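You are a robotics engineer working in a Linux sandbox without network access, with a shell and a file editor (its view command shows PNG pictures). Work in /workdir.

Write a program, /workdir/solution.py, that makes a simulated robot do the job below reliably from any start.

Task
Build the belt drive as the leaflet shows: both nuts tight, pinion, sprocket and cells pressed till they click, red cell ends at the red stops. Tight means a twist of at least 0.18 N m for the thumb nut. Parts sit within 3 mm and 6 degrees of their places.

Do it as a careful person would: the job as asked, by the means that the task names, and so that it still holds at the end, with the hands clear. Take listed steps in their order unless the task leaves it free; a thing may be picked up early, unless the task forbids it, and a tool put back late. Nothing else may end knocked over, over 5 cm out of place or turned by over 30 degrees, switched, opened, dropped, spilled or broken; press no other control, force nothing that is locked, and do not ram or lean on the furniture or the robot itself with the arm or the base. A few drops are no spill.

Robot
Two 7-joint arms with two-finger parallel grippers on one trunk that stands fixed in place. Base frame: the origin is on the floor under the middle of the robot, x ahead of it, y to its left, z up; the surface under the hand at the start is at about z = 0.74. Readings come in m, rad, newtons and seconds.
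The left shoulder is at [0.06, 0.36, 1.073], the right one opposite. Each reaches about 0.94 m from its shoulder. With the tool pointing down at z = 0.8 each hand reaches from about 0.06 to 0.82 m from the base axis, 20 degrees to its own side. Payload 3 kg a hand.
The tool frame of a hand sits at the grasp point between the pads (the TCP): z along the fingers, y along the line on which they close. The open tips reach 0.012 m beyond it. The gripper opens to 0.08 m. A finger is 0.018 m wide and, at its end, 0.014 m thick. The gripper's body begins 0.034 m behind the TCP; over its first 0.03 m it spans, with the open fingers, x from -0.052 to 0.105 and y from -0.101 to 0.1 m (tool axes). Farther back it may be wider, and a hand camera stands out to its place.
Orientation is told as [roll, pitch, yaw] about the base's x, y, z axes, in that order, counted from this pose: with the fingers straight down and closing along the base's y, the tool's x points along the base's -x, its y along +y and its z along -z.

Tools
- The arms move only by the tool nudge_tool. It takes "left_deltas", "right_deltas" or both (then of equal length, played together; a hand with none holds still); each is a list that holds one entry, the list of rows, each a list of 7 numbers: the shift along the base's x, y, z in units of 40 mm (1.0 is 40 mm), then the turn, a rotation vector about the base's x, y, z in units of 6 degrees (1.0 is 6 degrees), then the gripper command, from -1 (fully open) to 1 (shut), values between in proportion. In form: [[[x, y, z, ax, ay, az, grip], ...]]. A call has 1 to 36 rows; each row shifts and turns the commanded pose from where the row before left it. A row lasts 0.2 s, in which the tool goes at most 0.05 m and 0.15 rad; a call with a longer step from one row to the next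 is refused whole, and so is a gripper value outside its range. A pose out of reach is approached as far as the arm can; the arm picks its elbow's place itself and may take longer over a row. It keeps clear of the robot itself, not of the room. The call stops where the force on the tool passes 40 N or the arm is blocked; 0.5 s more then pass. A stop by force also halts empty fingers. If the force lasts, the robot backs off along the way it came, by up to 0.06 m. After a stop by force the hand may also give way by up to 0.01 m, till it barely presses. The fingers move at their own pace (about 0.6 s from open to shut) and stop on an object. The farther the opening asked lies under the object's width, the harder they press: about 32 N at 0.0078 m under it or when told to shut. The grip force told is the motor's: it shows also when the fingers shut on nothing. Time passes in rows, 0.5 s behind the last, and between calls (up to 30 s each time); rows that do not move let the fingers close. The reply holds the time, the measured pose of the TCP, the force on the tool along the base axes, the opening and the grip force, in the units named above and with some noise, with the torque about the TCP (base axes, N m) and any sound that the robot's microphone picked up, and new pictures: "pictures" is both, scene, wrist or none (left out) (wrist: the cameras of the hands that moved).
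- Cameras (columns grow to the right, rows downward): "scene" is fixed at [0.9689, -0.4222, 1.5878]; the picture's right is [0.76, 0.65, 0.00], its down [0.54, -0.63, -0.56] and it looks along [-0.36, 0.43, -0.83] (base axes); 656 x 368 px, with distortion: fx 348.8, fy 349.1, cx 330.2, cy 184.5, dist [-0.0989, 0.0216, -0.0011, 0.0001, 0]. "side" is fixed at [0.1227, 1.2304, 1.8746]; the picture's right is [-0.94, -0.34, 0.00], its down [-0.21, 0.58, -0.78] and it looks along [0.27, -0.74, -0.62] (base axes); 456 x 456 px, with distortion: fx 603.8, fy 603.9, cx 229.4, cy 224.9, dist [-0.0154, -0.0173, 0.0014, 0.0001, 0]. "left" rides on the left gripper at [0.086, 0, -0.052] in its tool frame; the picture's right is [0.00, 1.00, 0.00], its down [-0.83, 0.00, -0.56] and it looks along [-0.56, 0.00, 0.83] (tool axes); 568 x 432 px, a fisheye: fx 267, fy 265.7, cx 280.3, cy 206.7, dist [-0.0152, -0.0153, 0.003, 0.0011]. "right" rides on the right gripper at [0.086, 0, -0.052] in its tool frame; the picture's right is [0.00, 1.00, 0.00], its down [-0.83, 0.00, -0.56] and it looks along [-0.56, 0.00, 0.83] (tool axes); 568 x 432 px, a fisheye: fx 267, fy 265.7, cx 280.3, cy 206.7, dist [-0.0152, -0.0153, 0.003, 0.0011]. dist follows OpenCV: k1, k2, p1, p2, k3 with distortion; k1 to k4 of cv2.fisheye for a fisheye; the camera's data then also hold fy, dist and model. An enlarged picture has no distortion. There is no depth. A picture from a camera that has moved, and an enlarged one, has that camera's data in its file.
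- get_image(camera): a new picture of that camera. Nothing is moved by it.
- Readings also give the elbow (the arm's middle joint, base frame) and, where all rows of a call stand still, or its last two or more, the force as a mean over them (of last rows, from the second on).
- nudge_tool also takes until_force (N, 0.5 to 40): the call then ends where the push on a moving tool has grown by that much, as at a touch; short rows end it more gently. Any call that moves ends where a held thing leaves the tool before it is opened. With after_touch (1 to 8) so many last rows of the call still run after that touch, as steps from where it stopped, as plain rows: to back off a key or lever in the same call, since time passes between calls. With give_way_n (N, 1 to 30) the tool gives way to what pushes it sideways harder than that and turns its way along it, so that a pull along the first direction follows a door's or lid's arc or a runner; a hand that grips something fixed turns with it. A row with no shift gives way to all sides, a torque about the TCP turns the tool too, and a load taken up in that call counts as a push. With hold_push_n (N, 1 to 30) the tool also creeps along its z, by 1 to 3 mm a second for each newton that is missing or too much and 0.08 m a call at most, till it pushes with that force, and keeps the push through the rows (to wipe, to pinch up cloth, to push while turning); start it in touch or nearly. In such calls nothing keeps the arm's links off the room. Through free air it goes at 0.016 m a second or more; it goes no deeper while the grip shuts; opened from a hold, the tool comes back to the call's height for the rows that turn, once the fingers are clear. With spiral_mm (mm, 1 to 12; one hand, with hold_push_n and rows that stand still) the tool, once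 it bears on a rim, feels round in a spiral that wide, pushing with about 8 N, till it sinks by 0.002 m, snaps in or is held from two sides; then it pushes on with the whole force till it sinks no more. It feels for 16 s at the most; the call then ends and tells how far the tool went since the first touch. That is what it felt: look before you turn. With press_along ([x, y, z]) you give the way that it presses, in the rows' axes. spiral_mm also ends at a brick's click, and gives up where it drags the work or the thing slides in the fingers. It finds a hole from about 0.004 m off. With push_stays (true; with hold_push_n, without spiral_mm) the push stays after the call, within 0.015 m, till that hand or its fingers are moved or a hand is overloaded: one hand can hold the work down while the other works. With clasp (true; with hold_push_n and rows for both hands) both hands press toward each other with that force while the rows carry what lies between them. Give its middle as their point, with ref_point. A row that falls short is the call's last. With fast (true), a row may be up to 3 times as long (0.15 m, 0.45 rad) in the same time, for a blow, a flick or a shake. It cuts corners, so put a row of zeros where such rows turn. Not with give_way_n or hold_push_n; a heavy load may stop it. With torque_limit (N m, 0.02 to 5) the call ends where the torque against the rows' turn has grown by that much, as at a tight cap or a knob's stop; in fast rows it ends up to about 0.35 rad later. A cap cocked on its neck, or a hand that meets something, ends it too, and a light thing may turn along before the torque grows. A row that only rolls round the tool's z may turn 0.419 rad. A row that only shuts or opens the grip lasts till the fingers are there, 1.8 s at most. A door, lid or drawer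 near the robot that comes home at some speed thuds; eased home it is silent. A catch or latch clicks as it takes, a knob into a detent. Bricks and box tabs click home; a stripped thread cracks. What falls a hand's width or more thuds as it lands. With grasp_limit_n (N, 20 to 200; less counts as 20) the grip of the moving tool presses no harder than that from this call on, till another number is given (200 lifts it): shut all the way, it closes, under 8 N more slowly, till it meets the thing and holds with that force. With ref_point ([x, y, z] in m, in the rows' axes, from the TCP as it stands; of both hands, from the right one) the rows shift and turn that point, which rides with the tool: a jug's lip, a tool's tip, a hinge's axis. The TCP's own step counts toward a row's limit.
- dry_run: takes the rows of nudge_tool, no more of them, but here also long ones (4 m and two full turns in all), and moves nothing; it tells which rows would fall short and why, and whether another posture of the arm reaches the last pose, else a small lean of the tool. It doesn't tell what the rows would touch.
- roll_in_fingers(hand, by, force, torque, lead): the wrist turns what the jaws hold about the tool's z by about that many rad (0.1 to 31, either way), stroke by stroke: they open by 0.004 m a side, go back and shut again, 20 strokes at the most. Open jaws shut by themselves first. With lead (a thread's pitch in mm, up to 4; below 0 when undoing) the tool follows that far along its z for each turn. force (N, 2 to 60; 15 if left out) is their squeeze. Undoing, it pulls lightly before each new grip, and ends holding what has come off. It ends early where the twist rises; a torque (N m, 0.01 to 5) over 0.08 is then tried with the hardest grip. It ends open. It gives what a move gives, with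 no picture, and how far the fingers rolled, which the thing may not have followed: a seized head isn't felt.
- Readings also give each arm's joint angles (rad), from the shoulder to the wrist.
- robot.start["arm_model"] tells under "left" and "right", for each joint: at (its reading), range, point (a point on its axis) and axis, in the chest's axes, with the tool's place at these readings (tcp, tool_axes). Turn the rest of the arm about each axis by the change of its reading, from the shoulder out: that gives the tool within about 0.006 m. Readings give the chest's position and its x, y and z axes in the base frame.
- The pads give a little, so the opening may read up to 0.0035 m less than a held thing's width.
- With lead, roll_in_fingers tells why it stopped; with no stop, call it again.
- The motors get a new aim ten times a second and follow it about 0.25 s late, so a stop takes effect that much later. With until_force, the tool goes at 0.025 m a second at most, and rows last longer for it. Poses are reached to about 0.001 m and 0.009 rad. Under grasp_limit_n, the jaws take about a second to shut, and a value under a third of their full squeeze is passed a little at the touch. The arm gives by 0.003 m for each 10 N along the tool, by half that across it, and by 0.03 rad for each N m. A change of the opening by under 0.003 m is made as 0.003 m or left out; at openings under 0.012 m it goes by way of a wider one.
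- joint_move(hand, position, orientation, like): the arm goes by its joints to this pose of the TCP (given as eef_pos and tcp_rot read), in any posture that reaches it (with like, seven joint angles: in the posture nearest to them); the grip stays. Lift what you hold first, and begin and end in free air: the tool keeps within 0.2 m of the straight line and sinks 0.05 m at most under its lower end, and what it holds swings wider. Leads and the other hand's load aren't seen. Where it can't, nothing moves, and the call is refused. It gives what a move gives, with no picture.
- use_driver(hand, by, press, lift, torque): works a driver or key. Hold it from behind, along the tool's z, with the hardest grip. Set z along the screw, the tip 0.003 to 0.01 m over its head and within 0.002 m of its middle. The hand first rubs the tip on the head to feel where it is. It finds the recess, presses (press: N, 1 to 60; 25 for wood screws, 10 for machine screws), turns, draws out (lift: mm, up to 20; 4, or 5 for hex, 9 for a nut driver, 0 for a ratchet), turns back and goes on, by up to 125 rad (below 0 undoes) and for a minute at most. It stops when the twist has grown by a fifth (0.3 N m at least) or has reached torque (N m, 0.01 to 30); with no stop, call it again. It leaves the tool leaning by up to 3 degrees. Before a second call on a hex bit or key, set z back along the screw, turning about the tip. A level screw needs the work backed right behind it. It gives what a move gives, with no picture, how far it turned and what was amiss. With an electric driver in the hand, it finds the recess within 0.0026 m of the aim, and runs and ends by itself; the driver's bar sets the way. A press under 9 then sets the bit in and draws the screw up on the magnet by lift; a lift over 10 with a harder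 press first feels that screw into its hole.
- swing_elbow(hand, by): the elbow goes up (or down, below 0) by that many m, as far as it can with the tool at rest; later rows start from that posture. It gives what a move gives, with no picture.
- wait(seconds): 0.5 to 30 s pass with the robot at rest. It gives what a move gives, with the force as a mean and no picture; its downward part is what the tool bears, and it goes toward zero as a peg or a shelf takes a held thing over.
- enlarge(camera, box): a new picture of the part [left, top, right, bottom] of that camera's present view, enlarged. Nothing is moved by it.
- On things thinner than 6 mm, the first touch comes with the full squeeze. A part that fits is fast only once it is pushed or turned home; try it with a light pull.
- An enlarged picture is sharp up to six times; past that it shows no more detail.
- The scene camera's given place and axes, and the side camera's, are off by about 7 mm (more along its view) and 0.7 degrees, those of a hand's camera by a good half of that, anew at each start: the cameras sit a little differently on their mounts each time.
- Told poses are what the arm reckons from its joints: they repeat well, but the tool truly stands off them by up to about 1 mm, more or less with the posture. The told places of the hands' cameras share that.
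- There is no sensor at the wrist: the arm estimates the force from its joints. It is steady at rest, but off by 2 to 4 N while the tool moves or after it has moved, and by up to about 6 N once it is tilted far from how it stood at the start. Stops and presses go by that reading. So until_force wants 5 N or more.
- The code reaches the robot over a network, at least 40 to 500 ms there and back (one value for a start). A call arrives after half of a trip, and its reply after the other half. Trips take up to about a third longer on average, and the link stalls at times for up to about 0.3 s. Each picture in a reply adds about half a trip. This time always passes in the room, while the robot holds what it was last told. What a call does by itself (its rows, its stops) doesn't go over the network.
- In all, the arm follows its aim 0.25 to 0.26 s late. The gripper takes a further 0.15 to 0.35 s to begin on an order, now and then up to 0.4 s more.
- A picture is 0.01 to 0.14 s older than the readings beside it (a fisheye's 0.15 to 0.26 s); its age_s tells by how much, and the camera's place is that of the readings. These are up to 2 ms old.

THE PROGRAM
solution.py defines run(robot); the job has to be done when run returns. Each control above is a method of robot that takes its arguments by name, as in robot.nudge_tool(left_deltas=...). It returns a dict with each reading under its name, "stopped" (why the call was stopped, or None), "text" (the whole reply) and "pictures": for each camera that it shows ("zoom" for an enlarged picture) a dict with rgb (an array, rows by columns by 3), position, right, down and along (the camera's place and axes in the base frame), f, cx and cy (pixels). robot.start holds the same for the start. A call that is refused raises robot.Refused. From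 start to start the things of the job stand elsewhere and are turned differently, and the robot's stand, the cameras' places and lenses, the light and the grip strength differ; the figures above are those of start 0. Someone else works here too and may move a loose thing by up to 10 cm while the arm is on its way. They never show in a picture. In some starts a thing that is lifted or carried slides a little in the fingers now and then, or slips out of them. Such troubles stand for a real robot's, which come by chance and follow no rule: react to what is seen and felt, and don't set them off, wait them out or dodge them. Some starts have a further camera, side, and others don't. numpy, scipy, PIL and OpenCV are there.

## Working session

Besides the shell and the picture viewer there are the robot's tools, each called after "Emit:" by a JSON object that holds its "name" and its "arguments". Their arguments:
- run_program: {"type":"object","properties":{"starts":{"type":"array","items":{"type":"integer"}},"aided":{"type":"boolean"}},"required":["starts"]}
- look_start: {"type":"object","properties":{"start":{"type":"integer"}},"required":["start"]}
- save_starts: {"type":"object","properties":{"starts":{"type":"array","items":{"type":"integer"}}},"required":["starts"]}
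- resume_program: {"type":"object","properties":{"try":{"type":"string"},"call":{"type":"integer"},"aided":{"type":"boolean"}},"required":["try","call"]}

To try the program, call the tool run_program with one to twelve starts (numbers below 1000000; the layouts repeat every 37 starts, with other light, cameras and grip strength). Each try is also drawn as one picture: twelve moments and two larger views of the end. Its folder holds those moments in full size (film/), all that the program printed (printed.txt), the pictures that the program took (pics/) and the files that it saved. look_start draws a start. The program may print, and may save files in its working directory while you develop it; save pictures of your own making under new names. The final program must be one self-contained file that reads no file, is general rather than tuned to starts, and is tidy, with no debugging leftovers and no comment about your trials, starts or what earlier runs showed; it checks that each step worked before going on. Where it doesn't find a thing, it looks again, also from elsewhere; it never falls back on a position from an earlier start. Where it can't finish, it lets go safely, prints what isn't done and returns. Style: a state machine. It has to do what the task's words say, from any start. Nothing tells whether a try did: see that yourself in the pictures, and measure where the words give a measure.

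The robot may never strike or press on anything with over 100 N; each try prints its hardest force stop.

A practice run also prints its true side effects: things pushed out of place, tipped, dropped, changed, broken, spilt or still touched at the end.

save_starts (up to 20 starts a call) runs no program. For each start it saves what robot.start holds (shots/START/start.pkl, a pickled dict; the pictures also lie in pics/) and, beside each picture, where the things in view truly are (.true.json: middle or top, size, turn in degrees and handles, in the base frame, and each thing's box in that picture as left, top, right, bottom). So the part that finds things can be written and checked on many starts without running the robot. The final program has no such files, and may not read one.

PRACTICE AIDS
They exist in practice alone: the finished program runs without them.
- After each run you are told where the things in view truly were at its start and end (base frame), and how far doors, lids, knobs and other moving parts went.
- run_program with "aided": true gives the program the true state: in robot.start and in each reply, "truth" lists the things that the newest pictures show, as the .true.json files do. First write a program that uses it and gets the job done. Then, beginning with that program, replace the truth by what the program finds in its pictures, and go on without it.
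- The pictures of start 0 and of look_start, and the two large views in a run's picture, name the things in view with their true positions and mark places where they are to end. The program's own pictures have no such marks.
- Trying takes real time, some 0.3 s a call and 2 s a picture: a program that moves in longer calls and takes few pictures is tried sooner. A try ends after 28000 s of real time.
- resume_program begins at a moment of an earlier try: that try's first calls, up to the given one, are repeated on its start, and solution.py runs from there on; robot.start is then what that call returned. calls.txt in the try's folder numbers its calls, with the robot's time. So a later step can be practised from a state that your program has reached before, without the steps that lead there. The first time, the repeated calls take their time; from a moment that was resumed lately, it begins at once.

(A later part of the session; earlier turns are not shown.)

```bash
cd /workdir && cat src/60_plan.py src/65_pilot.py
```

```text
# ------------------------------------------------------------------------------ planning

SPARE_OPENING, BACK_OFF = 8, 20
STAGING_COST, DRAGGING_COST = 12, 20
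SPINS = np.array([pose(rotation=turn(Z * angle * DEG)) for angle in np.arange(0, 360, 7.5)])


@dataclass(frozen=True, eq=False)
class Grasp:
    """The tool's pose in the part's frame, the width between the pads, and the lean in degrees.

    The lean is infinite for a part that is held by its ends.  With a skew, the closing pads
    first turn the lying part by that much about the vertical.
    """
    tool: np.ndarray
    width: float
    lean: float
    cost: float = 0.0
    skew: float = 0.0

    @property
    def opening(self):
        if math.isinf(self.lean):
            return self.width + SPARE_OPENING + 2 * bool(self.skew)
        return (self.width + 18 * abs(math.sin(self.skew))) / math.cos(self.skew) + SPARE_OPENING

    def fits(self, opening):
        """Whether shut fingers stand as far apart as they do on the part."""
        return -4 < opening - self.width < 3


def pinch(contact, attitude):
    return pose(contact, attitude @ POINTING_DOWN) @ pose(-PAD_CENTRE * Z)


def dip(lean, room):
    """How far leaning fingers are drawn back, so that their corners clear what lies under them."""
    return max(0.0, (12 - PAD_CENTRE) * abs(math.cos(lean * DEG)) + 9 * abs(math.sin(lean * DEG)) - room + 1.5)


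def bridge_grasps():
    for y, yaw, lean, roll in itertools.product((0, 47, -47, 88, -88), (90, -90), range(-50, 51, 10), (0, 6, -6)):
        attitude = turn(Y * roll * DEG) @ turn(Z * yaw * DEG) @ turn(Y * lean * DEG)
        contact = (0, y, BRIDGE.heights[0] + dip(lean, 7))
        yield Grasp(pinch(contact, attitude), BRIDGE.width, lean, (y / 70) ** 2 + abs(roll) / 4)


def standing_grasps(kind, upright):
    most = 30 if kind.disc else 170
    for (rank, height), lean in itertools.product(enumerate(kind.heights), range(-most, most + 1, 10)):
        if upright or kind.reversible:
            contact = height + dip(lean, height - kind.disc)
        else:
            contact = height - dip(lean, kind.length - height)
        yield Grasp(pinch(contact * Z, turn(Y * lean * DEG)), kind.width, lean, 0.5 * rank)


def lying_grasps(kind):
    slender = kind.length > 2 * kind.width
    skews = (0, 20, -20, 32, -32, 40, -40, 48, -48) if slender else (0,)
    leans = (*range(-170, 171, 10), 45, -45, 135, -135)
    for (rank, height), lean, back, skew in itertools.product(enumerate(kind.heights), leans, (0, 2.5), skews):
        if not (skew and (back or abs(height - kind.length / 2) > 1)):
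            contact = (np.sign(lean) * max(back, dip(lean - 90, kind.width / 2)), 0, height)
            cost = 0.5 * rank + back + abs(skew) / 8
            yield Grasp(pinch(contact, turn(Y * lean * DEG)), kind.width, lean, cost, skew * DEG)
    if slender:
        slants = ((0, 0), (4, 0), (-4, 0), (0, 14), (0, -14), (0, 26), (0, -26))
        for back, (aside, skew), yaw in itertools.product((3, 6), slants, (90, -90)):
            tool = pinch((back, aside, kind.length / 2), turn(Y * 90 * DEG) @ turn(Z * yaw * DEG))
            yield Grasp(tool, kind.length, math.inf, (back + abs(aside)) / 2 + abs(skew) / 6, skew * DEG)


def grasps(kind, place):
    if kind is BRIDGE:
        return bridge_grasps()
    return standing_grasps(kind, place[2, 2] > 0) if abs(place[2, 2]) > 0.75 else lying_grasps(kind)


def same_places(kind, place, flips=False):
    """All frames in which a part looks as it does at this place, the first with its y level."""
    if kind is BRIDGE:
        return place[None]
    up = place[2, :3]
    frames = place @ pose(rotation=turn(Z * math.atan2(up[1], up[0]) * (abs(up[2]) < 0.9999))) @ SPINS
    if flips and kind.reversible:
        return np.concatenate([frames, frames @ pose(kind.length * Z, turn(X * math.pi))])
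    return frames


def backed_off(tools, distance=BACK_OFF):
    return tools @ pose(-distance * Z)


def near(tools, tool, distance, angle):
    return ((np.linalg.norm(tools[..., :3, 3] - tool[:3, 3], axis=-1) < distance)
            & ((tools[..., :3, :3] * tool[:3, :3]).sum((-1, -2)) > 1 + 2 * math.cos(angle)))


def reluctance(tools, here, spoiled):
    """A hand prefers poses near its present one, and avoids those at which something went wrong."""
    return 1.0 * ~near(tools, here, 110, 10 * DEG) + sum(8.0 * near(tools, tool, 8, 20 * DEG) for tool in spoiled)


@dataclass
class Choice:
    """A pose of the tool, how far above it the hand has to stop, and what it costs."""
    tool: np.ndarray = None
    lift: float = 0.0
    cost: float = math.inf


def choose(arm, relief, tools, grasp, costs=0.0, drop=0.0):
    """The best of some tool poses at which the fingers can close or open on a part, and back off."""
    def needed_lift(some, berth):
        return np.max([np.zeros(len(some)), -relief.clearance(some, grasp.opening, berth),
                       -relief.clearance(some, grasp.width, berth),
                       -relief.clearance(backed_off(some), grasp.opening, berth)], axis=0)

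    costs = costs + arm.strain(tools)
    order = np.argsort(costs)[:np.isfinite(costs).sum()]
    order = order[relief.gaps(tools[order], finger_points(round(grasp.opening)), TIGHT[0]) > -drop]
    best = Choice()
    for batch in map(list, itertools.batched(order, 8)):
        if costs[batch[0]] >= best.cost:
            break
        for berth, extra in ((TIGHT, 5.0), (FAIR, 1.5), (ROOMY, 0.0)):
            lift = needed_lift(tools[batch], berth)
            cost = np.where(lift > drop, np.inf, costs[batch] + extra + lift / 30)
            index = cost.argmin()
            if cost[index] < best.cost:
                best = Choice(tools[batch[index]], float(lift[index]), float(cost[index]))
            if np.isinf(cost[index]):
                break
    return best


def choose_seat(arm, relief, step, seat, grasp):
    """How the hand can bring a part that it holds like this to its seat."""
    if abs(grasp.lean) > step.lean + 2:
        return Choice()
    tools = same_places(step.kind, shifted(seat, step.rest * Z)) @ grasp.tool
    costs = 1.0 * ~near(tools, arm.pose, math.inf, 5 * DEG) if arm.load else 0.0
    return choose(arm, relief, tools, replace(grasp, skew=0), costs, step.drop)


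def free_spots(arm, bench, relief):
    """A few clear, flat spots near the arm for setting a part down."""
    spots = apply(bench.plate, grid(np.arange(-240, 80, 20), arm.side * np.arange(0, 330, 20), [0]).reshape(-1, 3))
    spots[:, 2] = bench.floor(spots)
    spots = spots[np.argsort(np.linalg.norm(spots - apply(bench.plate, (-110, 170 * arm.side, 0)), axis=1))]
    disc, chosen = np.c_[28 * sunflower(60), np.zeros(60)], []
    for spot in spots:
        clear = relief.gaps(pose(spot)[None], disc, 12)[0] > -1 and np.ptp(bench.floor(spot + 1.4 * disc)) < 1
        if clear and all(np.linalg.norm(spot - other) > 70 for other in chosen):
            chosen.append(spot)
    return chosen[:3]


def choose_stage(arm, relief, kind, spots, grasp):
    """How the hand can set a part down to take it anew: so that it will right itself, or else lying."""
    tilts = [] if kind is CELL else [(0, 0)]
    if kind not in (CELL, BRIDGE):
        tipping = math.atan2(kind.shape.solids[0].radius, kind.length / 2)
        tilts += [(share * tipping, 4 * abs(share)) for share in (0.3, -0.3, 0.55, -0.55)]
    if kind is not BRIDGE:
        tilts += [(side * 90 * DEG, 3 if kind is CELL else 3 + STAGING_COST) for side in (-1, 1)]
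    places, costs = [], []
    for spot, (tilt, cost) in itertools.product(spots, tilts):
        offsets = (kind.shape.points - kind.shape.middle) @ turn(Y * tilt).T
        place = pose(-offsets[:, 2].min() * Z, turn(Y * tilt)) @ pose(-kind.shape.middle)
        places.append(pose(spot) @ SPINS[::3] @ place)
        costs += [cost] * len(SPINS[::3])
    if not places:
        return Choice()
    tools = np.concatenate(places) @ grasp.tool
    return choose(arm, relief, tools, replace(grasp, skew=0), np.array(costs), drop=1.0)


@dataclass
class Plan:
    part: Part = None
    arm: Arm = None
    grasp: Grasp = None
    pick: np.ndarray = None
    cost: float = math.inf
    drag: np.ndarray = None


def plan_pick(arms, bench, part, step, spoiled=()):
    """The best way to pick a part up: for its seat if that can be done, else for setting it down anew."""
    relief, frames, best = bench.relief(but=part), same_places(part.kind, part.pose, flips=True), Plan(part)
    for arm in arms:
        spots, here = free_spots(arm, bench, relief), arm.pose
        far_side = 1.5 * (arm.side * apply(inverse(bench.plate), part.middle)[1] < -20)
        for grasp in sorted(grasps(part.kind, part.pose), key=lambda grasp: grasp.cost + abs(grasp.lean) / 100):
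            if grasp.cost + far_side >= best.cost:
                continue
            tools = turned_about(part.middle, turn(Z * grasp.skew)) @ frames @ grasp.tool
            costs = grasp.cost + far_side + reluctance(tools, here, spoiled)
            if (costs + arm.strain(tools)).min() >= best.cost:
                continue
            pick = choose(arm, relief, tools, grasp, costs)
            if pick.cost >= best.cost:
                continue
            cost = pick.cost + choose_seat(arm, relief, step, bench.plate @ step.seat, grasp).cost
            if pick.cost + STAGING_COST < min(cost, best.cost):
                cost = min(cost, pick.cost + STAGING_COST + choose_stage(arm, relief, part.kind, spots, grasp).cost)
            if cost < best.cost:
                best = Plan(part, arm, grasp, pick.tool, cost)
    return best


def touching_poses(part):
    """Poses at which the shut fingers rest with an edge of their tips on top of a part."""
    points = part.points
    ridge = points[points[:, 2] > points[:, 2].max() - 1]
    heading = ridge @ part.pose[:3, 2]
    spots = [ridge[abs(heading - np.quantile(heading, share)) < 4].mean(0) for share in (0.5, 0.2, 0.8)]
    tools = []
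    for spot, lean, roll in itertools.product(spots, range(-40, 41, 10), (0, 10, -10)):
        attitude = turn(X * roll * DEG) @ turn(Y * lean * DEG) @ POINTING_DOWN
        edge = -np.sign(attitude[2].round(6)) * (9, 7, 12)
        tools.append(pose(spot) @ SPINS[::2] @ pose(-attitude @ edge, attitude))
    return np.concatenate(tools)


def plan_drag(arms, bench, part, step, spoiled=()):
    """The best way to drag a cramped part, with a fingertip on top of it, to where it can be taken."""
    relief, best, start, tools = bench.relief(but=part), Plan(part), part.pose, touching_poses(part)
    core = 0.75 * part.shape.points + 0.25 * part.shape.middle
    heading, lying = math.atan2(start[1, 2], start[0, 2]), abs(start[2, 2]) < 0.5
    for quarter, distance in itertools.product(range(4), (20, 45, 80)):
        way, rolls = turn(Z * (heading + quarter * 90 * DEG)) @ X, lying and quarter % 2
        shifts = ticks(0, distance, 8)[:, None] * way
        if rolls and distance > 20 or relief.gaps(np.array([shifted(start, shift) for shift in shifts[1:]]), core, 1).min() < -1.5:
            continue
        part.pose = shifted(start, distance * way)
        part.pose = shifted(part.pose, -max(0, relief.gaps(part.pose[None], part.shape.points, 1)[0]) * Z)
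        cost, part.pose = DRAGGING_COST + 2 * rolls + plan_pick(arms, bench, part, step).cost / 2, start
        strokes = np.array([pose(shift) for shift in (1 + rolls) * shifts])
        for arm in arms:
            costs = cost + reluctance(tools, arm.pose, spoiled) + np.maximum(arm.strain(tools), arm.strain(strokes[-1] @ tools))
            for index in np.argsort(costs)[:np.sum(costs < best.cost)]:
                if relief.clearance(strokes @ tools[index], 0, FAIR).min() > 2:
                    best = Plan(part, arm, Grasp(None, 0, 0), tools[index], costs[index], strokes[-1, :3, 3])
                    break
    return best


def plan_for(arms, bench, parts, step, spoiled):
    """The best plan for any of some parts."""
    plans = [plan_pick(arms, bench, part, step, spoiled) for part in parts]
    if min(plan.cost for plan in plans) > DRAGGING_COST + 5:
        plans += [plan_drag(arms, bench, part, step, spoiled) for part in parts]
    return min(plans, key=lambda plan: plan.cost)


class Pilot:
    """Takes the hands over the bench without touching anything."""

    def __init__(self, arms, bench):
        self.arms, self.bench = arms, bench

    def headroom(self, arm, tools):
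        """How far the hand and its load could sink from the worst of some poses."""
        relief, tools = self.bench.relief(), np.array(tools)
        gaps = [relief.clearance(tools, opening, ROOMY) for opening in ticks(*sorted((arm.opening, arm.asked_opening)), 30)]
        if arm.load:
            gaps.append(relief.gaps(tools @ arm.load.pose, arm.load.shape.points, ROOMY[0]))
        return np.min(gaps)

    def hover(self, arm, tool):
        """The pose, raised till the hand and its load are well clear of everything."""
        return shifted(tool, max(0, 5 - self.headroom(arm, [tool])) * Z)

    def fly(self, arm, goal, tolerance=2.0):
        """Up, across and down to a pose in free air."""
        def raised(tool, level):
            return shifted(tool, max(0, level - tool[2, 3]) * Z)

        start = arm.pose
        level = min(start[2, 3], goal[2, 3])
        if not near(start, goal, 90, 20 * DEG):
            level = max(level, self.bench.plate[2, 3] + 80)
        across = [shifted(tool, (level - tool[2, 3]) * Z) for tool in arm.route([goal], pace=15)]
        level += max(0, 4 - self.headroom(arm, across))
        corners = [raised(tool, level) for tool in (start, goal) if tool[2, 3] < level - 0.5]
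        arm.move(*corners, goal, tolerance=tolerance)

    def park(self, arm):
        """Takes a hand out of the way, to a place high above the board's end."""
        home = pose((680, self.bench.plate[1, 3] + 430 * arm.side, 1000), POINTING_DOWN)
        if arm.miss(home) > 30:
            self.fly(arm, home, tolerance=20)
        if arm.twist > 0.4:
            arm.straighten(home[:3, 3])

    def travel(self, arm, goal, tolerance=2.0):
        for other in self.arms:
            if other is not arm or arm.twist > 1.8:
                self.park(other)
        self.fly(arm, goal, tolerance)

    def approach(self, arm, *goals):
        """Comes down on the first goal from above and feels its way on; tells whether it touched something."""
        self.travel(arm, self.hover(arm, goals[0]), tolerance=0.8)
        return arm.feel_towards(*goals)

    def parallel_vantages(self, arm, tool):
        """Pairs of poses with the same attitude to measure from: one off to a side, and one at the pose given."""
        def awkwardness(option):
            return option[2, 3] / 20 + min(arm.strain(option), 50)

        sideways, main = unit(tool[:3, 1] * (1, 1, 0)), self.hover(arm, tool)
        options = [self.hover(arm, arm.within_reach(shifted(tool, 20 * Z + side * 55 * sideways))) for side in (-1, 1)]
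        return [[option, main] for option in sorted(options, key=awkwardness)]

    def crossed_vantages(self, arm, thing):
        """Pairs of upright poses over a thing that are a quarter turn apart, the least turn from here first."""
        over = pose((*thing.middle[:2], thing.points[:, 2].max() + 30))
        tools = [self.hover(arm, arm.within_reach(tool)) for tool in over @ SPINS[::6] @ pose(rotation=POINTING_DOWN)]
        pairs = [sorted((tool, tools[index - 2]), key=arm.turn_to) for index, tool in enumerate(tools)]
        return sorted(pairs, key=lambda pair: arm.turn_to(pair[1]))

    def clearest_views(self, arm, pairs, thing):
        """Close pictures of a thing from that pair of poses which shows it best, an earlier pair for choice."""
        def flaw(tool):
            seen = arm.view_from(tool).sees(thing.points, self.bench.screens(but=thing)).mean()
            return max(0.0, 0.95 - seen) + min(arm.strain(tool), 100) / 100

        flaws = [0.02 * rank + sum(map(flaw, pair)) for rank, pair in enumerate(pairs)]
        return self.close_views(arm, pairs[np.argmin(flaws)], thing.points)

    def close_views(self, arm, vantages, points):
        views = []
        for vantage in vantages:
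            self.travel(arm, vantage)
            views.append(arm.look_closely(points))
        return views

    def wide_views(self, arm, vantages):
        views = []
        for vantage in vantages:
            self.travel(arm, self.hover(arm, arm.within_reach(vantage)), tolerance=8)
            views.append(arm.look())
        return views
```

```bash
cd /workdir && cat src/70_job.py
```

```text
# --------------------------------------------------------------------- the state machine

# Places of the left hand, as x and y from the plate's middle, height, pitch and yaw in degrees.
SURVEY = [(-200, 200, 960, 0, 0), (-80, 340, 960, 0, 0), (60, 320, 950, 12, 0), (70, 150, 950, 12, 0), (-90, 100, 970, 0, 0)]
CALIBRATION = [(-90, 100, 970, 0, 0), (20, 60, 900, 0, -75), (-10, 0, 880, -20, 0), (20, 0, 920, 22, 0), (20, -60, 900, 0, 75)]
SECOND_SURVEY = [(-280, 60, 930, 0, 0), (-200, 330, 930, 0, 30), (20, 380, 930, 0, -40), (110, 230, 900, 25, 0),
                 (90, 40, 910, 25, 0), (-20, 60, 920, 0, -70), (-40, 0, 900, -15, 0)]
MOST_ATTEMPTS = 12
NUT_TORQUE, NUT_PITCH = 0.27, 1.0


def vantage(arm, origin, x, y, height, pitch, yaw):
    """A pose over a point; the right hand's is the mirror image of the left hand's."""
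    return pose((origin[0] + x, origin[1] + arm.side * y, height), attitude_of(Y * pitch * DEG, arm.side * yaw * DEG))


class Job:
    """Each state is a method that gives the next one."""

    def __init__(self, robot):
        self.link = Link(robot)
        self.arms = [Arm(self.link, name) for name in ("left", "right")]
        self.bench = self.pilot = None
        self.steps = list(STEPS)
        self.start_step()

    def start_step(self):
        self.attempts, self.searches, self.spoiled = 0, 0, []
        self.plan, self.last_seen, self.clicks_before = Plan(), None, self.link.clicks
        self.arm_error, self.was_level = np.zeros(3), True
        self.seat, self.target, self.lift = None, None, 0.0
        self.turned, self.tight = 0.0, False

    @property
    def step(self):
        return self.steps[0]

    @property
    def arm(self):
        return self.plan.arm

    @property
    def clicked(self):
        return self.link.clicks > self.clicks_before

    def run(self, state):
        while state:
            try:
                state = state()
            except Trouble as trouble:
                print(f"Trouble in '{state.__name__}': {trouble}.")
                state = None if state == self.finish else self.again(self.recover)

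    def again(self, state):
        """Counts a further attempt at the present step."""
        self.attempts += 1
        return state if self.attempts <= MOST_ATTEMPTS else self.finish

    # Finding things

    def find_plate(self):
        for place in ((560, 170, 1020), (620, 230, 1100), (470, 200, 1080)):
            views = []
            for arm in self.arms:
                arm.move(vantage(arm, (0, 0), *place, 0, 0))
                views.append(arm.look())
            plate = rough_plate(views)
            if plate is not None:
                self.bench = Bench(plate)
                self.pilot = Pilot(self.arms, self.bench)
                return self.survey
        print("The work board is not to be seen.")
        return self.finish

    def survey(self):
        """Calibrates both cameras on the plate, and finds the furniture and the parts."""
        bench, plates, views = self.bench, [], {}
        for arm in self.arms:
            origin = bench.plate[:3, 3]
            views[arm] = self.pilot.wide_views(arm, [vantage(arm, origin, *place) for place in SURVEY])
            vantages = [arm.within_reach(vantage(arm, origin, *place)) for place in CALIBRATION]
            fit = calibrate(arm.camera, bench.plate, self.pilot.close_views(arm, vantages, Thing(PLATE, bench.plate).points))
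            bench.plate = fit.pose
            bench.learn_colour(arm.camera, views[arm])
            plates.append(fit.pose)
        difference = inverse(plates[0]) @ plates[1]
        if np.linalg.norm(difference[:3, 3]) > 4:
            raise Trouble("the two cameras disagree about the plate")
        bench.plate = plates[0] @ pose(difference[:3, 3] / 2, turn(rotation_vector(difference[:3, :3]) / 2))
        bench.find_furniture([view for arm in self.arms for view in views[arm][1:3]])
        bench.find_parts([view for arm in self.arms for view in views[arm]])
        bench.surveyed = True
        return self.choose_part

    def search_for_part(self):
        """Looks round the place where the part was last seen, and after that all over the bench."""
        bench, self.searches = self.bench, self.searches + 1
        if self.searches > 4:
            print(f"The {self.step.kind.name} is not to be found.")
            return self.finish
        if self.last_seen is not None:
            spot, self.last_seen = self.last_seen, None
            arm = self.arm or self.arms[0]
            arm.asked_opening = FULL_OPENING
            places = ((-40, 0, 930, 0, 0), (30, 80, 900, 12, 0), (30, -80, 900, 12, 0))
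            views = self.pilot.wide_views(arm, [vantage(arm, spot, *place) for place in places])
        else:
            views, places = [], SURVEY if self.searches % 2 else SECOND_SURVEY
            for arm in self.arms:
                arm.asked_opening = FULL_OPENING
                views += self.pilot.wide_views(arm, [vantage(arm, bench.plate[:3, 3], *place) for place in places])
            bench.parts = [part for part in bench.parts if part.fitted]
        bench.find_parts(views, on_plate=True)
        return self.choose_part

    def lose(self, part):
        self.last_seen = part.middle
        if part in self.bench.parts:
            self.bench.parts.remove(part)
        return self.search_for_part

    # Picking up

    def choose_part(self):
        if not self.steps:
            return self.finish
        parts = [part for part in self.bench.parts if part.kind is self.step.kind and not part.fitted]
        if not parts:
            return self.search_for_part
        plan = plan_for(self.arms, self.bench, parts, self.step, self.spoiled)
        if plan.arm is None:
            print(f"There seems to be no way to take the {self.step.kind.name}.")
            return self.lose(plan.part)
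        self.plan = plan
        return self.inspect

    def inspect(self):
        """Measures the part from just above its grasp, and plans anew."""
        arm, part = self.arm, self.plan.part
        arm.asked_opening = FULL_OPENING
        pairs = self.pilot.parallel_vantages(arm, backed_off(self.plan.pick, 30)) + self.pilot.crossed_vantages(arm, part)
        sighting = self.bench.find_again(part, self.pilot.clearest_views(arm, pairs, part))
        if not convincing(part.kind, sighting):
            print(f"The {part.kind.name} is no longer where it was.")
            return self.lose(part)
        self.arm_error, self.searches = -self.bench.put_down(part, sighting.pose), 0
        plan = plan_for([arm], self.bench, [part], self.step, self.spoiled)
        if plan.cost > self.plan.cost + 4 or not near(plan.pick, self.plan.pick, 30, 30 * DEG):
            return self.again(self.choose_part)
        self.plan = plan
        return self.pick_up if plan.drag is None else self.drag

    def drag(self):
        """Draws a cramped part out into the open."""
        arm, part, start = self.arm, self.plan.part, shifted(self.plan.pick, self.arm_error)
        self.spoiled.append(self.plan.pick)
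        arm.set_fingers(1)
        if not self.pilot.approach(arm, shifted(start, 15 * Z), shifted(start, 2 * Z)):
            arm.push_down(8, shifted(arm.pose, self.plan.drag))
        arm.move(shifted(arm.pose, 15 * Z), pace=5)
        part.pose = shifted(part.pose, (arm.pose[:3, 3] - start[:3, 3]) * (0.7, 0.7, 0))
        return self.again(self.lose(part))

    def pick_up(self):
        arm, part, grasp = self.arm, self.plan.part, self.plan.grasp
        pick = shifted(self.plan.pick, self.arm_error)
        arm.set_fingers(grasp.opening)
        if self.pilot.approach(arm, backed_off(pick), pick) and arm.miss(pick) > 2.5:
            raise Trouble(f"the hand touched something on its way to the {part.kind.name}")
        if arm.miss(pick) > 0.8:
            arm.move(pick, tolerance=0.8, pace=5)
        arm.set_fingers(0)
        if not grasp.fits(arm.opening):
            raise Trouble(f"the fingers closed to {arm.opening:.1f} mm on the {part.kind.name}")
        miss = (inverse(arm.pose) @ pick)[:3, 3] * (1, 0, 1)
        if arm.feel_towards(shifted(arm.pose, 12 * Z)) and arm.feel_towards(shifted(arm.pose, 5 * Z)):
            raise Trouble(f"the {part.kind.name} does not lift")
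        self.bench.parts.remove(part)
        arm.load = Part(part.shape, shifted(inverse(grasp.tool), miss), part.kind)
        self.was_level = not grasp.skew and min(abs(abs(part.pose[2, 2]) - level) for level in (0, 1)) < 1e-6
        return self.aim

    def held_grasp(self):
        """The grasp as it now is."""
        grasp, load = self.plan.grasp, self.arm.load
        if not grasp.fits(self.arm.opening):
            raise Trouble(f"the {load.kind.name} has left the fingers")
        lean = angle_between(load.pose[:3, 2], -Z) / DEG if math.isfinite(grasp.lean) else math.inf
        return Grasp(inverse(load.pose), grasp.width, lean)

    def set_down(self):
        """Puts the part on a free spot, to take it anew."""
        arm, grasp, relief = self.arm, self.held_grasp(), self.bench.relief()
        choice = choose_stage(arm, relief, arm.load.kind, free_spots(arm, self.bench, relief), grasp)
        if choice.tool is None:
            raise Trouble(f"there is no way to set the {arm.load.kind.name} down")
        if not self.pilot.approach(arm, shifted(choice.tool, 6 * Z)):
            arm.feel_towards(shifted(choice.tool, (choice.lift - 1) * Z), pace=1.5)
        part = Part(arm.load.shape, arm.pose @ arm.load.pose, arm.load.kind)
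        self.let_go()
        if part.pose[2, 2] > 0.7:
            part.pose = turned_about(part.middle, swing(part.pose[:3, 2], Z)) @ part.pose
        part.pose = shifted(part.pose, (self.bench.floor(part.middle) - part.points[:, 2].min()) * Z)
        self.bench.parts.append(part)
        return self.again(self.choose_part)

    def let_go(self):
        """Opens the fingers a little and backs off."""
        arm = self.arm
        arm.load = None
        arm.set_fingers(max(arm.opening, self.plan.grasp.width + SPARE_OPENING))
        arm.move(backed_off(arm.pose), pace=8)

    # Fitting

    def aim(self):
        """Measures the part in the hand, and its seat from just above it."""
        arm, step, bench, load = self.arm, self.step, self.bench, self.arm.load
        seat = bench.plate @ step.seat
        choice = choose_seat(arm, self.bench.relief(), step, seat, self.held_grasp())
        if choice.tool is None:
            return self.set_down
        around = apply(seat, step.kind.shape.points)
        around = np.vstack([around + offset for offset in (step.guide * Z, 25 * X, -25 * X, 25 * Y, -25 * Y)])
        views, close_ups = [], []
        for place in self.pilot.parallel_vantages(arm, shifted(choice.tool, (step.guide - step.rest + 12) * Z))[0]:
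            views += self.pilot.close_views(arm, [place], around)
            close_ups.append(arm.look_closely(apply(arm.pose, load.points), border=8))
        load.pose = find_in_hand(load.kind, load.pose, close_ups, self.was_level).pose
        choice = choose_seat(arm, self.bench.relief(), step, seat, self.held_grasp())
        if choice.tool is None:
            return self.set_down
        self.seat = bench.measure_seat(step, views)
        self.target, self.lift = self.seat @ inverse(seat) @ choice.tool, choice.lift
        return self.insert

    def insert(self):
        """Threads the part on, feeling round for the way in if it stops short."""
        arm, step = self.arm, self.step
        entry, goal = shifted(self.target, (step.guide - step.rest + 4) * Z), shifted(self.target, self.lift * Z)
        self.clicks_before = self.link.clicks
        if not self.pilot.approach(arm, entry):
            arm.move(entry, tolerance=0.3, pace=5)
            threaded = shifted(entry, -min(9, entry[2, 3] - goal[2, 3]) * Z)
            if not arm.feel_towards(threaded, pace=1.2):
                arm.feel_towards(shifted(goal, -0.7 * Z), pace=3)
        self.held_grasp()
        if arm.pose[2, 3] > goal[2, 3] + 2.5:
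            arm.push_down(10, spiral_mm=3)
        if arm.pose[2, 3] > goal[2, 3] + 2.5 and not self.clicked:
            raise Trouble(f"the {step.kind.name} does not go on")
        return self.tighten if step.kind is NUT else self.release

    def release(self):
        if self.step.carrier and not self.clicked:
            self.arm.push_down(20)
        self.let_go()
        return self.press if self.step.clicks and not self.clicked else self.verify

    def press(self):
        """Presses the part home with the fingertips."""
        arm, part = self.arm, Thing(self.step.kind.shape, shifted(self.seat, self.step.rest * Z))
        top = np.array([*part.middle[:2], part.points[:, 2].max()])
        tools = pose(top + (12 - self.step.rest) * Z, self.bench.plate[:3, :3]) @ SPINS @ pose(rotation=POINTING_DOWN)
        if self.step.kind is CELL:
            tools = tools[::len(tools) // 2]
        choice = choose(arm, self.bench.relief(), tools, Grasp(None, 0, 0))
        if choice.tool is None:
            raise Trouble(f"there is no way to press the {self.step.kind.name}")
        touch = shifted(choice.tool, self.step.rest * Z)
        self.pilot.travel(arm, self.pilot.hover(arm, shifted(arm.pose, 15 * Z)))
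        arm.set_fingers(4)
        self.pilot.approach(arm, shifted(touch, 12 * Z), shifted(touch, 2 * Z))
        for force in (20, 28):
            if not self.clicked:
                arm.push_down(force)
        arm.move(shifted(arm.pose, 20 * Z), pace=8)
        return self.verify

    def tighten(self):
        """Runs the nut down its stud, setting the hand right again after every few turns."""
        arm, home = self.arm, shifted(self.target, -(self.step.rest + 1) * Z)
        for _ in range(10):
            text = self.link.call("roll_in_fingers", hand=arm.name, by=15, lead=NUT_PITCH, torque=NUT_TORQUE)["text"]
            self.turned += float(re.search(r"fingers rolled: (-?[\d.]+)", text)[1])
            if "stopped:" in text:
                break
            arm.load, arm.asked_opening = None, arm.opening
            left = max(0, self.step.rest - self.turned / math.tau * NUT_PITCH)
            arm.move(pose(home[:3, 3] + left * Z, swing(arm.pose[:3, 2], home[:3, 2]) @ arm.pose[:3, :3]), tolerance=0.8, pace=5)
        self.tight = "torque asked for" in text
        self.let_go()
        return self.verify

    def regrip(self):
        """Goes back to a nut that is on its stud but not yet tight."""
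        self.arm.set_fingers(self.plan.grasp.width + SPARE_OPENING)
        if self.pilot.approach(self.arm, shifted(self.target, 20 * Z), self.target):
            raise Trouble("the hand touched something on its way to the nut")
        return self.tighten

    def verify(self):
        """Checks in pictures that the part sits on its seat."""
        arm, step = self.arm, self.step
        self.pilot.travel(arm, self.pilot.hover(arm, shifted(arm.pose, 12 * Z)))
        arm.asked_opening = FULL_OPENING
        part = Part(step.kind.shape, self.bench.plate @ step.seat, step.kind)
        views = self.pilot.clearest_views(arm, self.pilot.crossed_vantages(arm, part), part)
        sighting = self.bench.find_on_seat(step, self.seat, views)
        miss = apply(sighting.pose, part.shape.middle) - apply(self.seat, part.shape.middle)
        in_line = sighting.score > 0.3 and math.hypot(*miss[:2]) < 2.5 and angle_between(
            sighting.pose[:3, 2], self.seat[:3, 2]) < 5 * DEG
        if in_line and step.kind is NUT and (miss[2] > 2.5 or not self.tight):
            print("The nut is not yet tight.")
            return self.again(self.regrip)
        if in_line and miss[2] < 2.5:
            print(f"Done: {step.title}.")
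            part.fitted = True
            self.bench.parts.append(part)
            self.steps.pop(0)
            self.start_step()
            return self.choose_part
        print(f"The {step.kind.name} is not on its seat.")
        if not convincing(step.kind, sighting):
            return self.again(self.lose(part))
        self.bench.put_down(part, sighting.pose)
        return self.again(self.choose_part)

    # When things go wrong

    def recover(self):
        """Gets the hand clear, and goes on with what it holds or else looks for the part."""
        if self.bench is None or not self.bench.surveyed:
            self.park_both()
            return self.find_plate
        arm = self.arm
        if arm is None:
            return self.choose_part
        if arm.load and self.plan.grasp.fits(arm.opening):
            self.pilot.fly(arm, self.pilot.hover(arm, shifted(arm.pose, 10 * Z)))
            return self.aim if self.attempts % 3 else self.set_down
        if arm.load:
            lost = Thing(arm.load.shape, arm.pose @ arm.load.pose)
            self.let_go()
            return self.lose(lost)
        self.spoiled.append(self.plan.pick)
        self.let_go()
        self.pilot.park(arm)
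        return self.choose_part

    def finish(self):
        """Lets go of anything still held, takes the hands away, and tells what is left undone."""
        for step in self.steps:
            print(f"Not done: {step.title}.")
        if self.arm and self.arm.load:
            with contextlib.suppress(Trouble):
                self.set_down()
        self.park_both()
        return None

    def park_both(self):
        for arm in self.arms if self.pilot else ():
            with contextlib.suppress(Trouble):
                self.pilot.park(arm)


def run(robot):
    job = Job(robot)
    job.run(job.find_plate)
```

```bash
cd /workdir && grep TRIAL runs/022_start137/spy.txt runs/022_start137/printed.txt | cut -c1-220; for s in 117 121 136; do echo == $s; grep -E "TW|open|after|heard" runs/022_start$s/spy.txt | cut -c1-200; done
```

```text
runs/022_start137/spy.txt:  TRIAL (0, 0, 90, 0, 8, 1) z0 0.2 hand (28.9,-0.8,-0.1) cell (3.2,0.3,0.0) dyaw 0.0 F (-4.3,-0.4,6.4)
runs/022_start137/spy.txt:  TRIAL (0, 0, 0, 180, 8, 1) z0 0.2 hand (-23.6,1.4,0.2) cell (-13.8,1.8,0.0) dyaw 0.0 F (19.3,-2.3,9.5)
runs/022_start137/spy.txt:  TRIAL (30, 0, 90, 0, 8, 1) z0 0.1 hand (31.0,-1.1,-1.6) cell (0.9,0.4,0.0) dyaw 0.0 F (1.1,-2.0,5.4)
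runs/022_start137/spy.txt:  TRIAL (30, 0, 90, 180, 8, 1) z0 0.0 hand (-27.7,1.2,0.6) cell (-4.5,0.3,0.0) dyaw 0.0 F (11.3,-3.3,9.4)
runs/022_start137/spy.txt:  TRIAL (30, 0, 45, 0, 8, 1) z0 0.0 hand (30.6,-0.8,-3.9) cell (4.2,2.9,0.0) dyaw 2.0 F (0.8,-0.3,0.0)
runs/022_start137/spy.txt:  TRIAL (30, 0, 0, 180, 8, 1) z0 0.3 hand (-28.6,1.3,-0.3) cell (-11.7,-0.2,0.0) dyaw 0.0 F (5.0,2.1,8.0)
runs/022_start137/spy.txt:  TRIAL (0, 20, 0, 0, 8, 1) z0 -0.2 hand (28.0,-0.1,0.3) cell (24.0,1.7,0.0) dyaw 0.0 F (-4.6,1.3,9.1)
runs/022_start137/spy.txt:  TRIAL (0, 20, 0, 180, 8, 1) z0 0.1 hand (-5.1,1.0,1.8) cell (0.6,1.3,0.0) dyaw 0.0 F (-2.1,0.4,5.1)
runs/022_start137/spy.txt:  TRIAL (20, 10, 60, 0, 8, 1) z0 0.4 hand (27.5,0.5,0.2) cell (3.5,-0.8,0.0) dyaw -1.0 F (-2.5,0.1,9.8)
runs/022_start137/spy.txt:  TRIAL (20, 10, 60, 180, 8, 1) z0 0.1 hand (-27.5,0.3,0.3) cell (-4.6,-1.9,0.0) dyaw 5.0 F (5.3,2.8,7.8)
runs/022_start137/spy.txt:  TRIAL (0, 0, 90, 90, 8, 1) z0 0.1 hand (-0.3,20.6,0.3) cell (0.2,9.5,0.0) dyaw 0.0 F (-0.2,-0.8,7.7)
runs/022_start137/spy.txt:  TRIAL (0, 20, 0, -90, 8, 1) z0 0.4 hand (-0.0,-19.7,-0.3) cell (0.4,-8.2,0.0) dyaw 0.0 F (-0.4,1.6,7.5)
runs/022_start137/spy.txt:  TRIAL (30, 0, 45, 45, 8, 1) z0 0.0 hand (18.4,21.4,0.1) cell (14.2,11.7,0.0) dyaw 0.0 F (-5.6,0.2,6.7)
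runs/022_start137/spy.txt:  TRIAL (30, 0, 45, -135, 8, 1) z0 -0.2 hand (-21.3,-21.7,0.2) cell (-16.7,-10.3,0.0) dyaw 1.0 F (2.3,1.1,6.2)
runs/022_start137/spy.txt:  TRIAL (20, 0, 90, 0, 8, 7) z0 -1.0 hand (29.7,-0.8,-4.6) cell (0.6,-1.9,0.0) dyaw 3.0 F (0.4,-0.2,0.9)
runs/022_start137/spy.txt:  TRIAL (20, 0, 60, 180, 8, 7) z0 -0.6 hand (-29.7,0.0,-0.4) cell (-5.2,-4.3,0.0) dyaw -12.0 F (3.5,-0.8,7.3)
runs/022_start137/spy.txt:  TRIAL (30, 0, 90, 0, 5, 1) z0 0.2 hand (30.9,-0.0,0.0) cell (5.4,0.3,0.0) dyaw 0.0 F (-0.3,-1.5,5.8)
runs/022_start137/spy.txt:  TRIAL (30, 0, 90, 180, 5, 1) z0 -0.1 hand (-31.2,-0.1,0.8) cell (-5.4,-0.3,0.0) dyaw 1.0 F (2.9,-0.1,5.6)
== 117
  open 80.0 0.09
  TW 0 hand 0.1 nut 80.0 M (28.0,28.0,18.0) F (1.9,-1.5,0.4) grip 26.2
  TW 1 hand -1.2 nut 80.0 M (25.0,2.0,15.0) F (0.4,-0.1,1.5) grip 27.2
  TW 2 hand -2.6 nut 79.0 M (24.0,18.0,20.0) F (2.9,-0.9,-0.2) grip 27.0
  TW 3 hand -4.4 nut 79.0 M (15.0,4.0,12.0) F (0.1,0.1,1.0) grip 26.9
  TW 4 hand -5.6 nut 78.0 M (14.0,27.0,8.0) F (1.3,-0.8,0.2) grip 26.6
  TW 5 hand -7.3 nut 78.0 M (21.0,7.0,15.0) F (1.1,-1.4,-0.1) grip 27.4
  TW 6 hand -8.7 nut 78.0 M (27.0,43.0,6.0) F (3.5,-2.2,0.0) grip 26.3
  TW 7 hand -10.4 nut 78.0 M (17.0,21.0,15.0) F (1.5,-1.6,0.6) grip 26.5
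  TW 8 hand -11.8 nut 78.0 M (26.0,29.0,21.0) F (4.6,-3.3,-0.6) grip 27.0
  TW 9 hand -13.1 nut 77.0 M (34.0,24.0,23.0) F (3.5,-2.4,-0.5) grip 27.0
  TW 10 hand -14.8 nut 77.0 M (36.0,30.0,26.0) F (3.3,-1.9,-0.4) grip 27.1
  TW 11 hand -16.2 nut 77.0 M (27.0,30.0,19.0) F (3.7,-1.6,0.2) grip 26.9
  TW 12 hand -17.8 nut 77.0 M (24.0,23.0,26.0) F (1.2,-0.5,0.4) grip 27.3
  TW 13 hand -19.2 nut 77.0 M (17.0,8.0,12.0) F (0.2,-0.1,-0.2) grip 27.1
  TW 14 hand -20.8 nut 77.0 M (14.0,3.0,13.0) F (0.6,-1.0,-0.2) grip 27.1
  TW 15 hand -22.3 nut 77.0 M (4.0,3.0,13.0) F (1.0,-1.4,0.6) grip 27.2
  TW 16 hand -24.0 nut 77.0 M (10.0,8.0,7.0) F (0.4,-0.7,0.3) grip 26.7
  TW 17 hand -25.4 nut 77.0 M (8.0,38.0,11.0) F (0.5,-0.1,0.4) grip 26.3
  TW 18 hand -26.7 nut 77.0 M (13.0,25.0,16.0) F (1.4,-0.5,-0.2) grip 26.5
  TW 19 hand -28.2 nut 77.0 M (3.0,20.0,22.0) F (-0.6,-0.3,-0.2) grip 27.1
  TW 20 hand -29.9 nut 77.0 M (-6.0,0.0,13.0) F (-2.6,1.2,0.6) grip 27.4
  TW 21 hand -31.1 nut 76.0 M (-2.0,-10.0,25.0) F (-3.2,1.6,0.6) grip 27.0
  after 76.0
== 121
  open -125.0 0.18
  TW 0 hand 0.0 nut -125.0 M (28.0,7.0,20.0) F (-2.6,-2.3,0.7) grip 29.8
  TW 1 hand -1.3 nut -125.0 M (40.0,-26.0,23.0) F (-3.6,-4.4,1.5) grip 30.0
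  TW 2 hand -2.6 nut -126.0 M (30.0,-23.0,25.0) F (-5.2,-3.2,3.8) grip 30.1
  TW 3 hand -4.3 nut -126.0 M (11.0,-27.0,22.0) F (-2.7,1.2,1.6) grip 30.0
  TW 4 hand -5.7 nut -126.0 M (29.0,-18.0,22.0) F (-1.0,-2.3,-0.5) grip 30.8
  TW 5 hand -7.2 nut -126.0 M (21.0,-20.0,19.0) F (-0.7,-1.6,-1.3) grip 30.1
  TW 6 hand -8.9 nut -127.0 M (3.0,-28.0,11.0) F (-0.4,0.1,0.0) grip 30.5
  TW 7 hand -10.2 nut -127.0 M (2.0,-24.0,11.0) F (-0.7,0.4,1.7) grip 29.9
  TW 8 hand -11.8 nut -127.0 M (4.0,-41.0,9.0) F (-3.3,-2.3,0.6) grip 29.7
  TW 9 hand -13.3 nut -127.0 M (23.0,-35.0,8.0) F (-1.6,-0.9,-0.3) grip 29.8
  TW 10 hand -14.7 nut -127.0 M (26.0,-17.0,3.0) F (-3.6,-0.5,1.6) grip 30.1
  TW 11 hand -16.6 nut -127.0 M (19.0,-34.0,-1.0) F (-4.0,-2.2,-0.2) grip 29.8
  TW 12 hand -18.1 nut -127.0 M (12.0,-40.0,-5.0) F (-2.7,-0.6,-1.4) grip 29.8
  TW 13 hand -19.3 nut -127.0 M (26.0,-38.0,-7.0) F (-2.3,-1.5,0.0) grip 30.3
  TW 14 hand -21.0 nut -127.0 M (34.0,-1.0,1.0) F (-1.3,-3.0,0.2) grip 30.0
  TW 15 hand -22.2 nut -127.0 M (29.0,-16.0,7.0) F (0.4,-0.8,-0.2) grip 30.3
  TW 16 hand -23.6 nut -127.0 M (53.0,2.0,13.0) F (1.9,-3.8,-1.0) grip 30.2
  TW 17 hand -25.3 nut -128.0 M (13.0,-36.0,17.0) F (-2.2,0.0,1.3) grip 30.1
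  TW 18 hand -26.5 nut -128.0 M (34.0,-18.0,20.0) F (-2.6,-0.9,1.4) grip 29.7
  TW 19 hand -28.0 nut -129.0 M (21.0,-41.0,17.0) F (-2.2,-1.2,0.9) grip 29.3
  TW 20 hand -29.7 nut -129.0 M (14.0,-27.0,2.0) F (1.4,-3.0,-0.4) grip 30.4
  TW 21 hand -31.0 nut -129.0 M (11.0,6.0,7.0) F (-0.5,1.3,-0.1) grip 30.4
  after -130.0
== 136
  open -38.0 0.19
  TW 0 hand 0.0 nut -38.0 M (-20.0,-15.0,20.0) F (-2.2,2.1,3.5) grip 37.2
  TW 1 hand -1.5 nut -39.0 M (-11.0,-9.0,25.0) F (1.5,0.7,2.7) grip 36.6
  TW 2 hand -2.8 nut -39.0 M (-8.0,1.0,34.0) F (0.4,1.0,3.1) grip 37.3
  TW 3 hand -4.3 nut -39.0 M (-14.0,-7.0,19.0) F (0.3,0.3,2.1) grip 37.0
  TW 4 hand -5.9 nut -40.0 M (-8.0,-3.0,32.0) F (-0.1,0.6,2.6) grip 36.7
  TW 5 hand -7.3 nut -40.0 M (-4.0,-3.0,28.0) F (1.2,0.0,3.0) grip 36.7
  TW 6 hand -9.0 nut -40.0 M (-6.0,0.0,19.0) F (1.0,0.6,2.8) grip 37.1
  TW 7 hand -10.3 nut -41.0 M (-7.0,-6.0,24.0) F (1.0,-0.4,2.9) grip 37.1
  TW 8 hand -11.8 nut -41.0 M (-1.0,4.0,23.0) F (0.7,0.3,2.6) grip 37.4
  TW 9 hand -13.6 nut -41.0 M (-13.0,-2.0,13.0) F (3.0,-0.6,2.0) grip 36.8
  TW 10 hand -15.0 nut -41.0 M (0.0,9.0,18.0) F (1.5,0.1,2.0) grip 36.6
  TW 11 hand -16.4 nut -41.0 M (-9.0,-7.0,20.0) F (0.4,-0.3,2.2) grip 36.8
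  TW 12 hand -18.0 nut -41.0 M (2.0,5.0,20.0) F (1.3,0.9,2.7) grip 37.3
  TW 13 hand -19.5 nut -41.0 M (-15.0,-2.0,11.0) F (1.2,-0.2,1.8) grip 36.9
  TW 14 hand -21.0 nut -41.0 M (-9.0,-7.0,8.0) F (1.2,1.0,2.1) grip 37.2
  TW 15 hand -22.6 nut -41.0 M (-26.0,-16.0,-1.0) F (1.0,1.3,1.1) grip 36.9
  TW 16 hand -24.0 nut -41.0 M (-17.0,7.0,10.0) F (2.4,2.1,1.6) grip 36.6
  TW 17 hand -25.5 nut -41.0 M (-35.0,-5.0,16.0) F (1.3,1.2,2.0) grip 37.3
  TW 18 hand -26.8 nut -41.0 M (-32.0,-10.0,16.0) F (1.2,2.6,1.8) grip 36.2
  TW 19 hand -28.5 nut -42.0 M (-28.0,2.0,27.0) F (-0.4,2.7,2.7) grip 36.6
  TW 20 hand -29.8 nut -42.0 M (-10.0,-1.0,24.0) F (1.0,1.8,1.3) grip 36.8
  TW 21 hand -31.2 nut -43.0 M (-17.0,-12.0,22.0) F (2.8,-0.1,1.1) grip 37.1
  after -43.0
```

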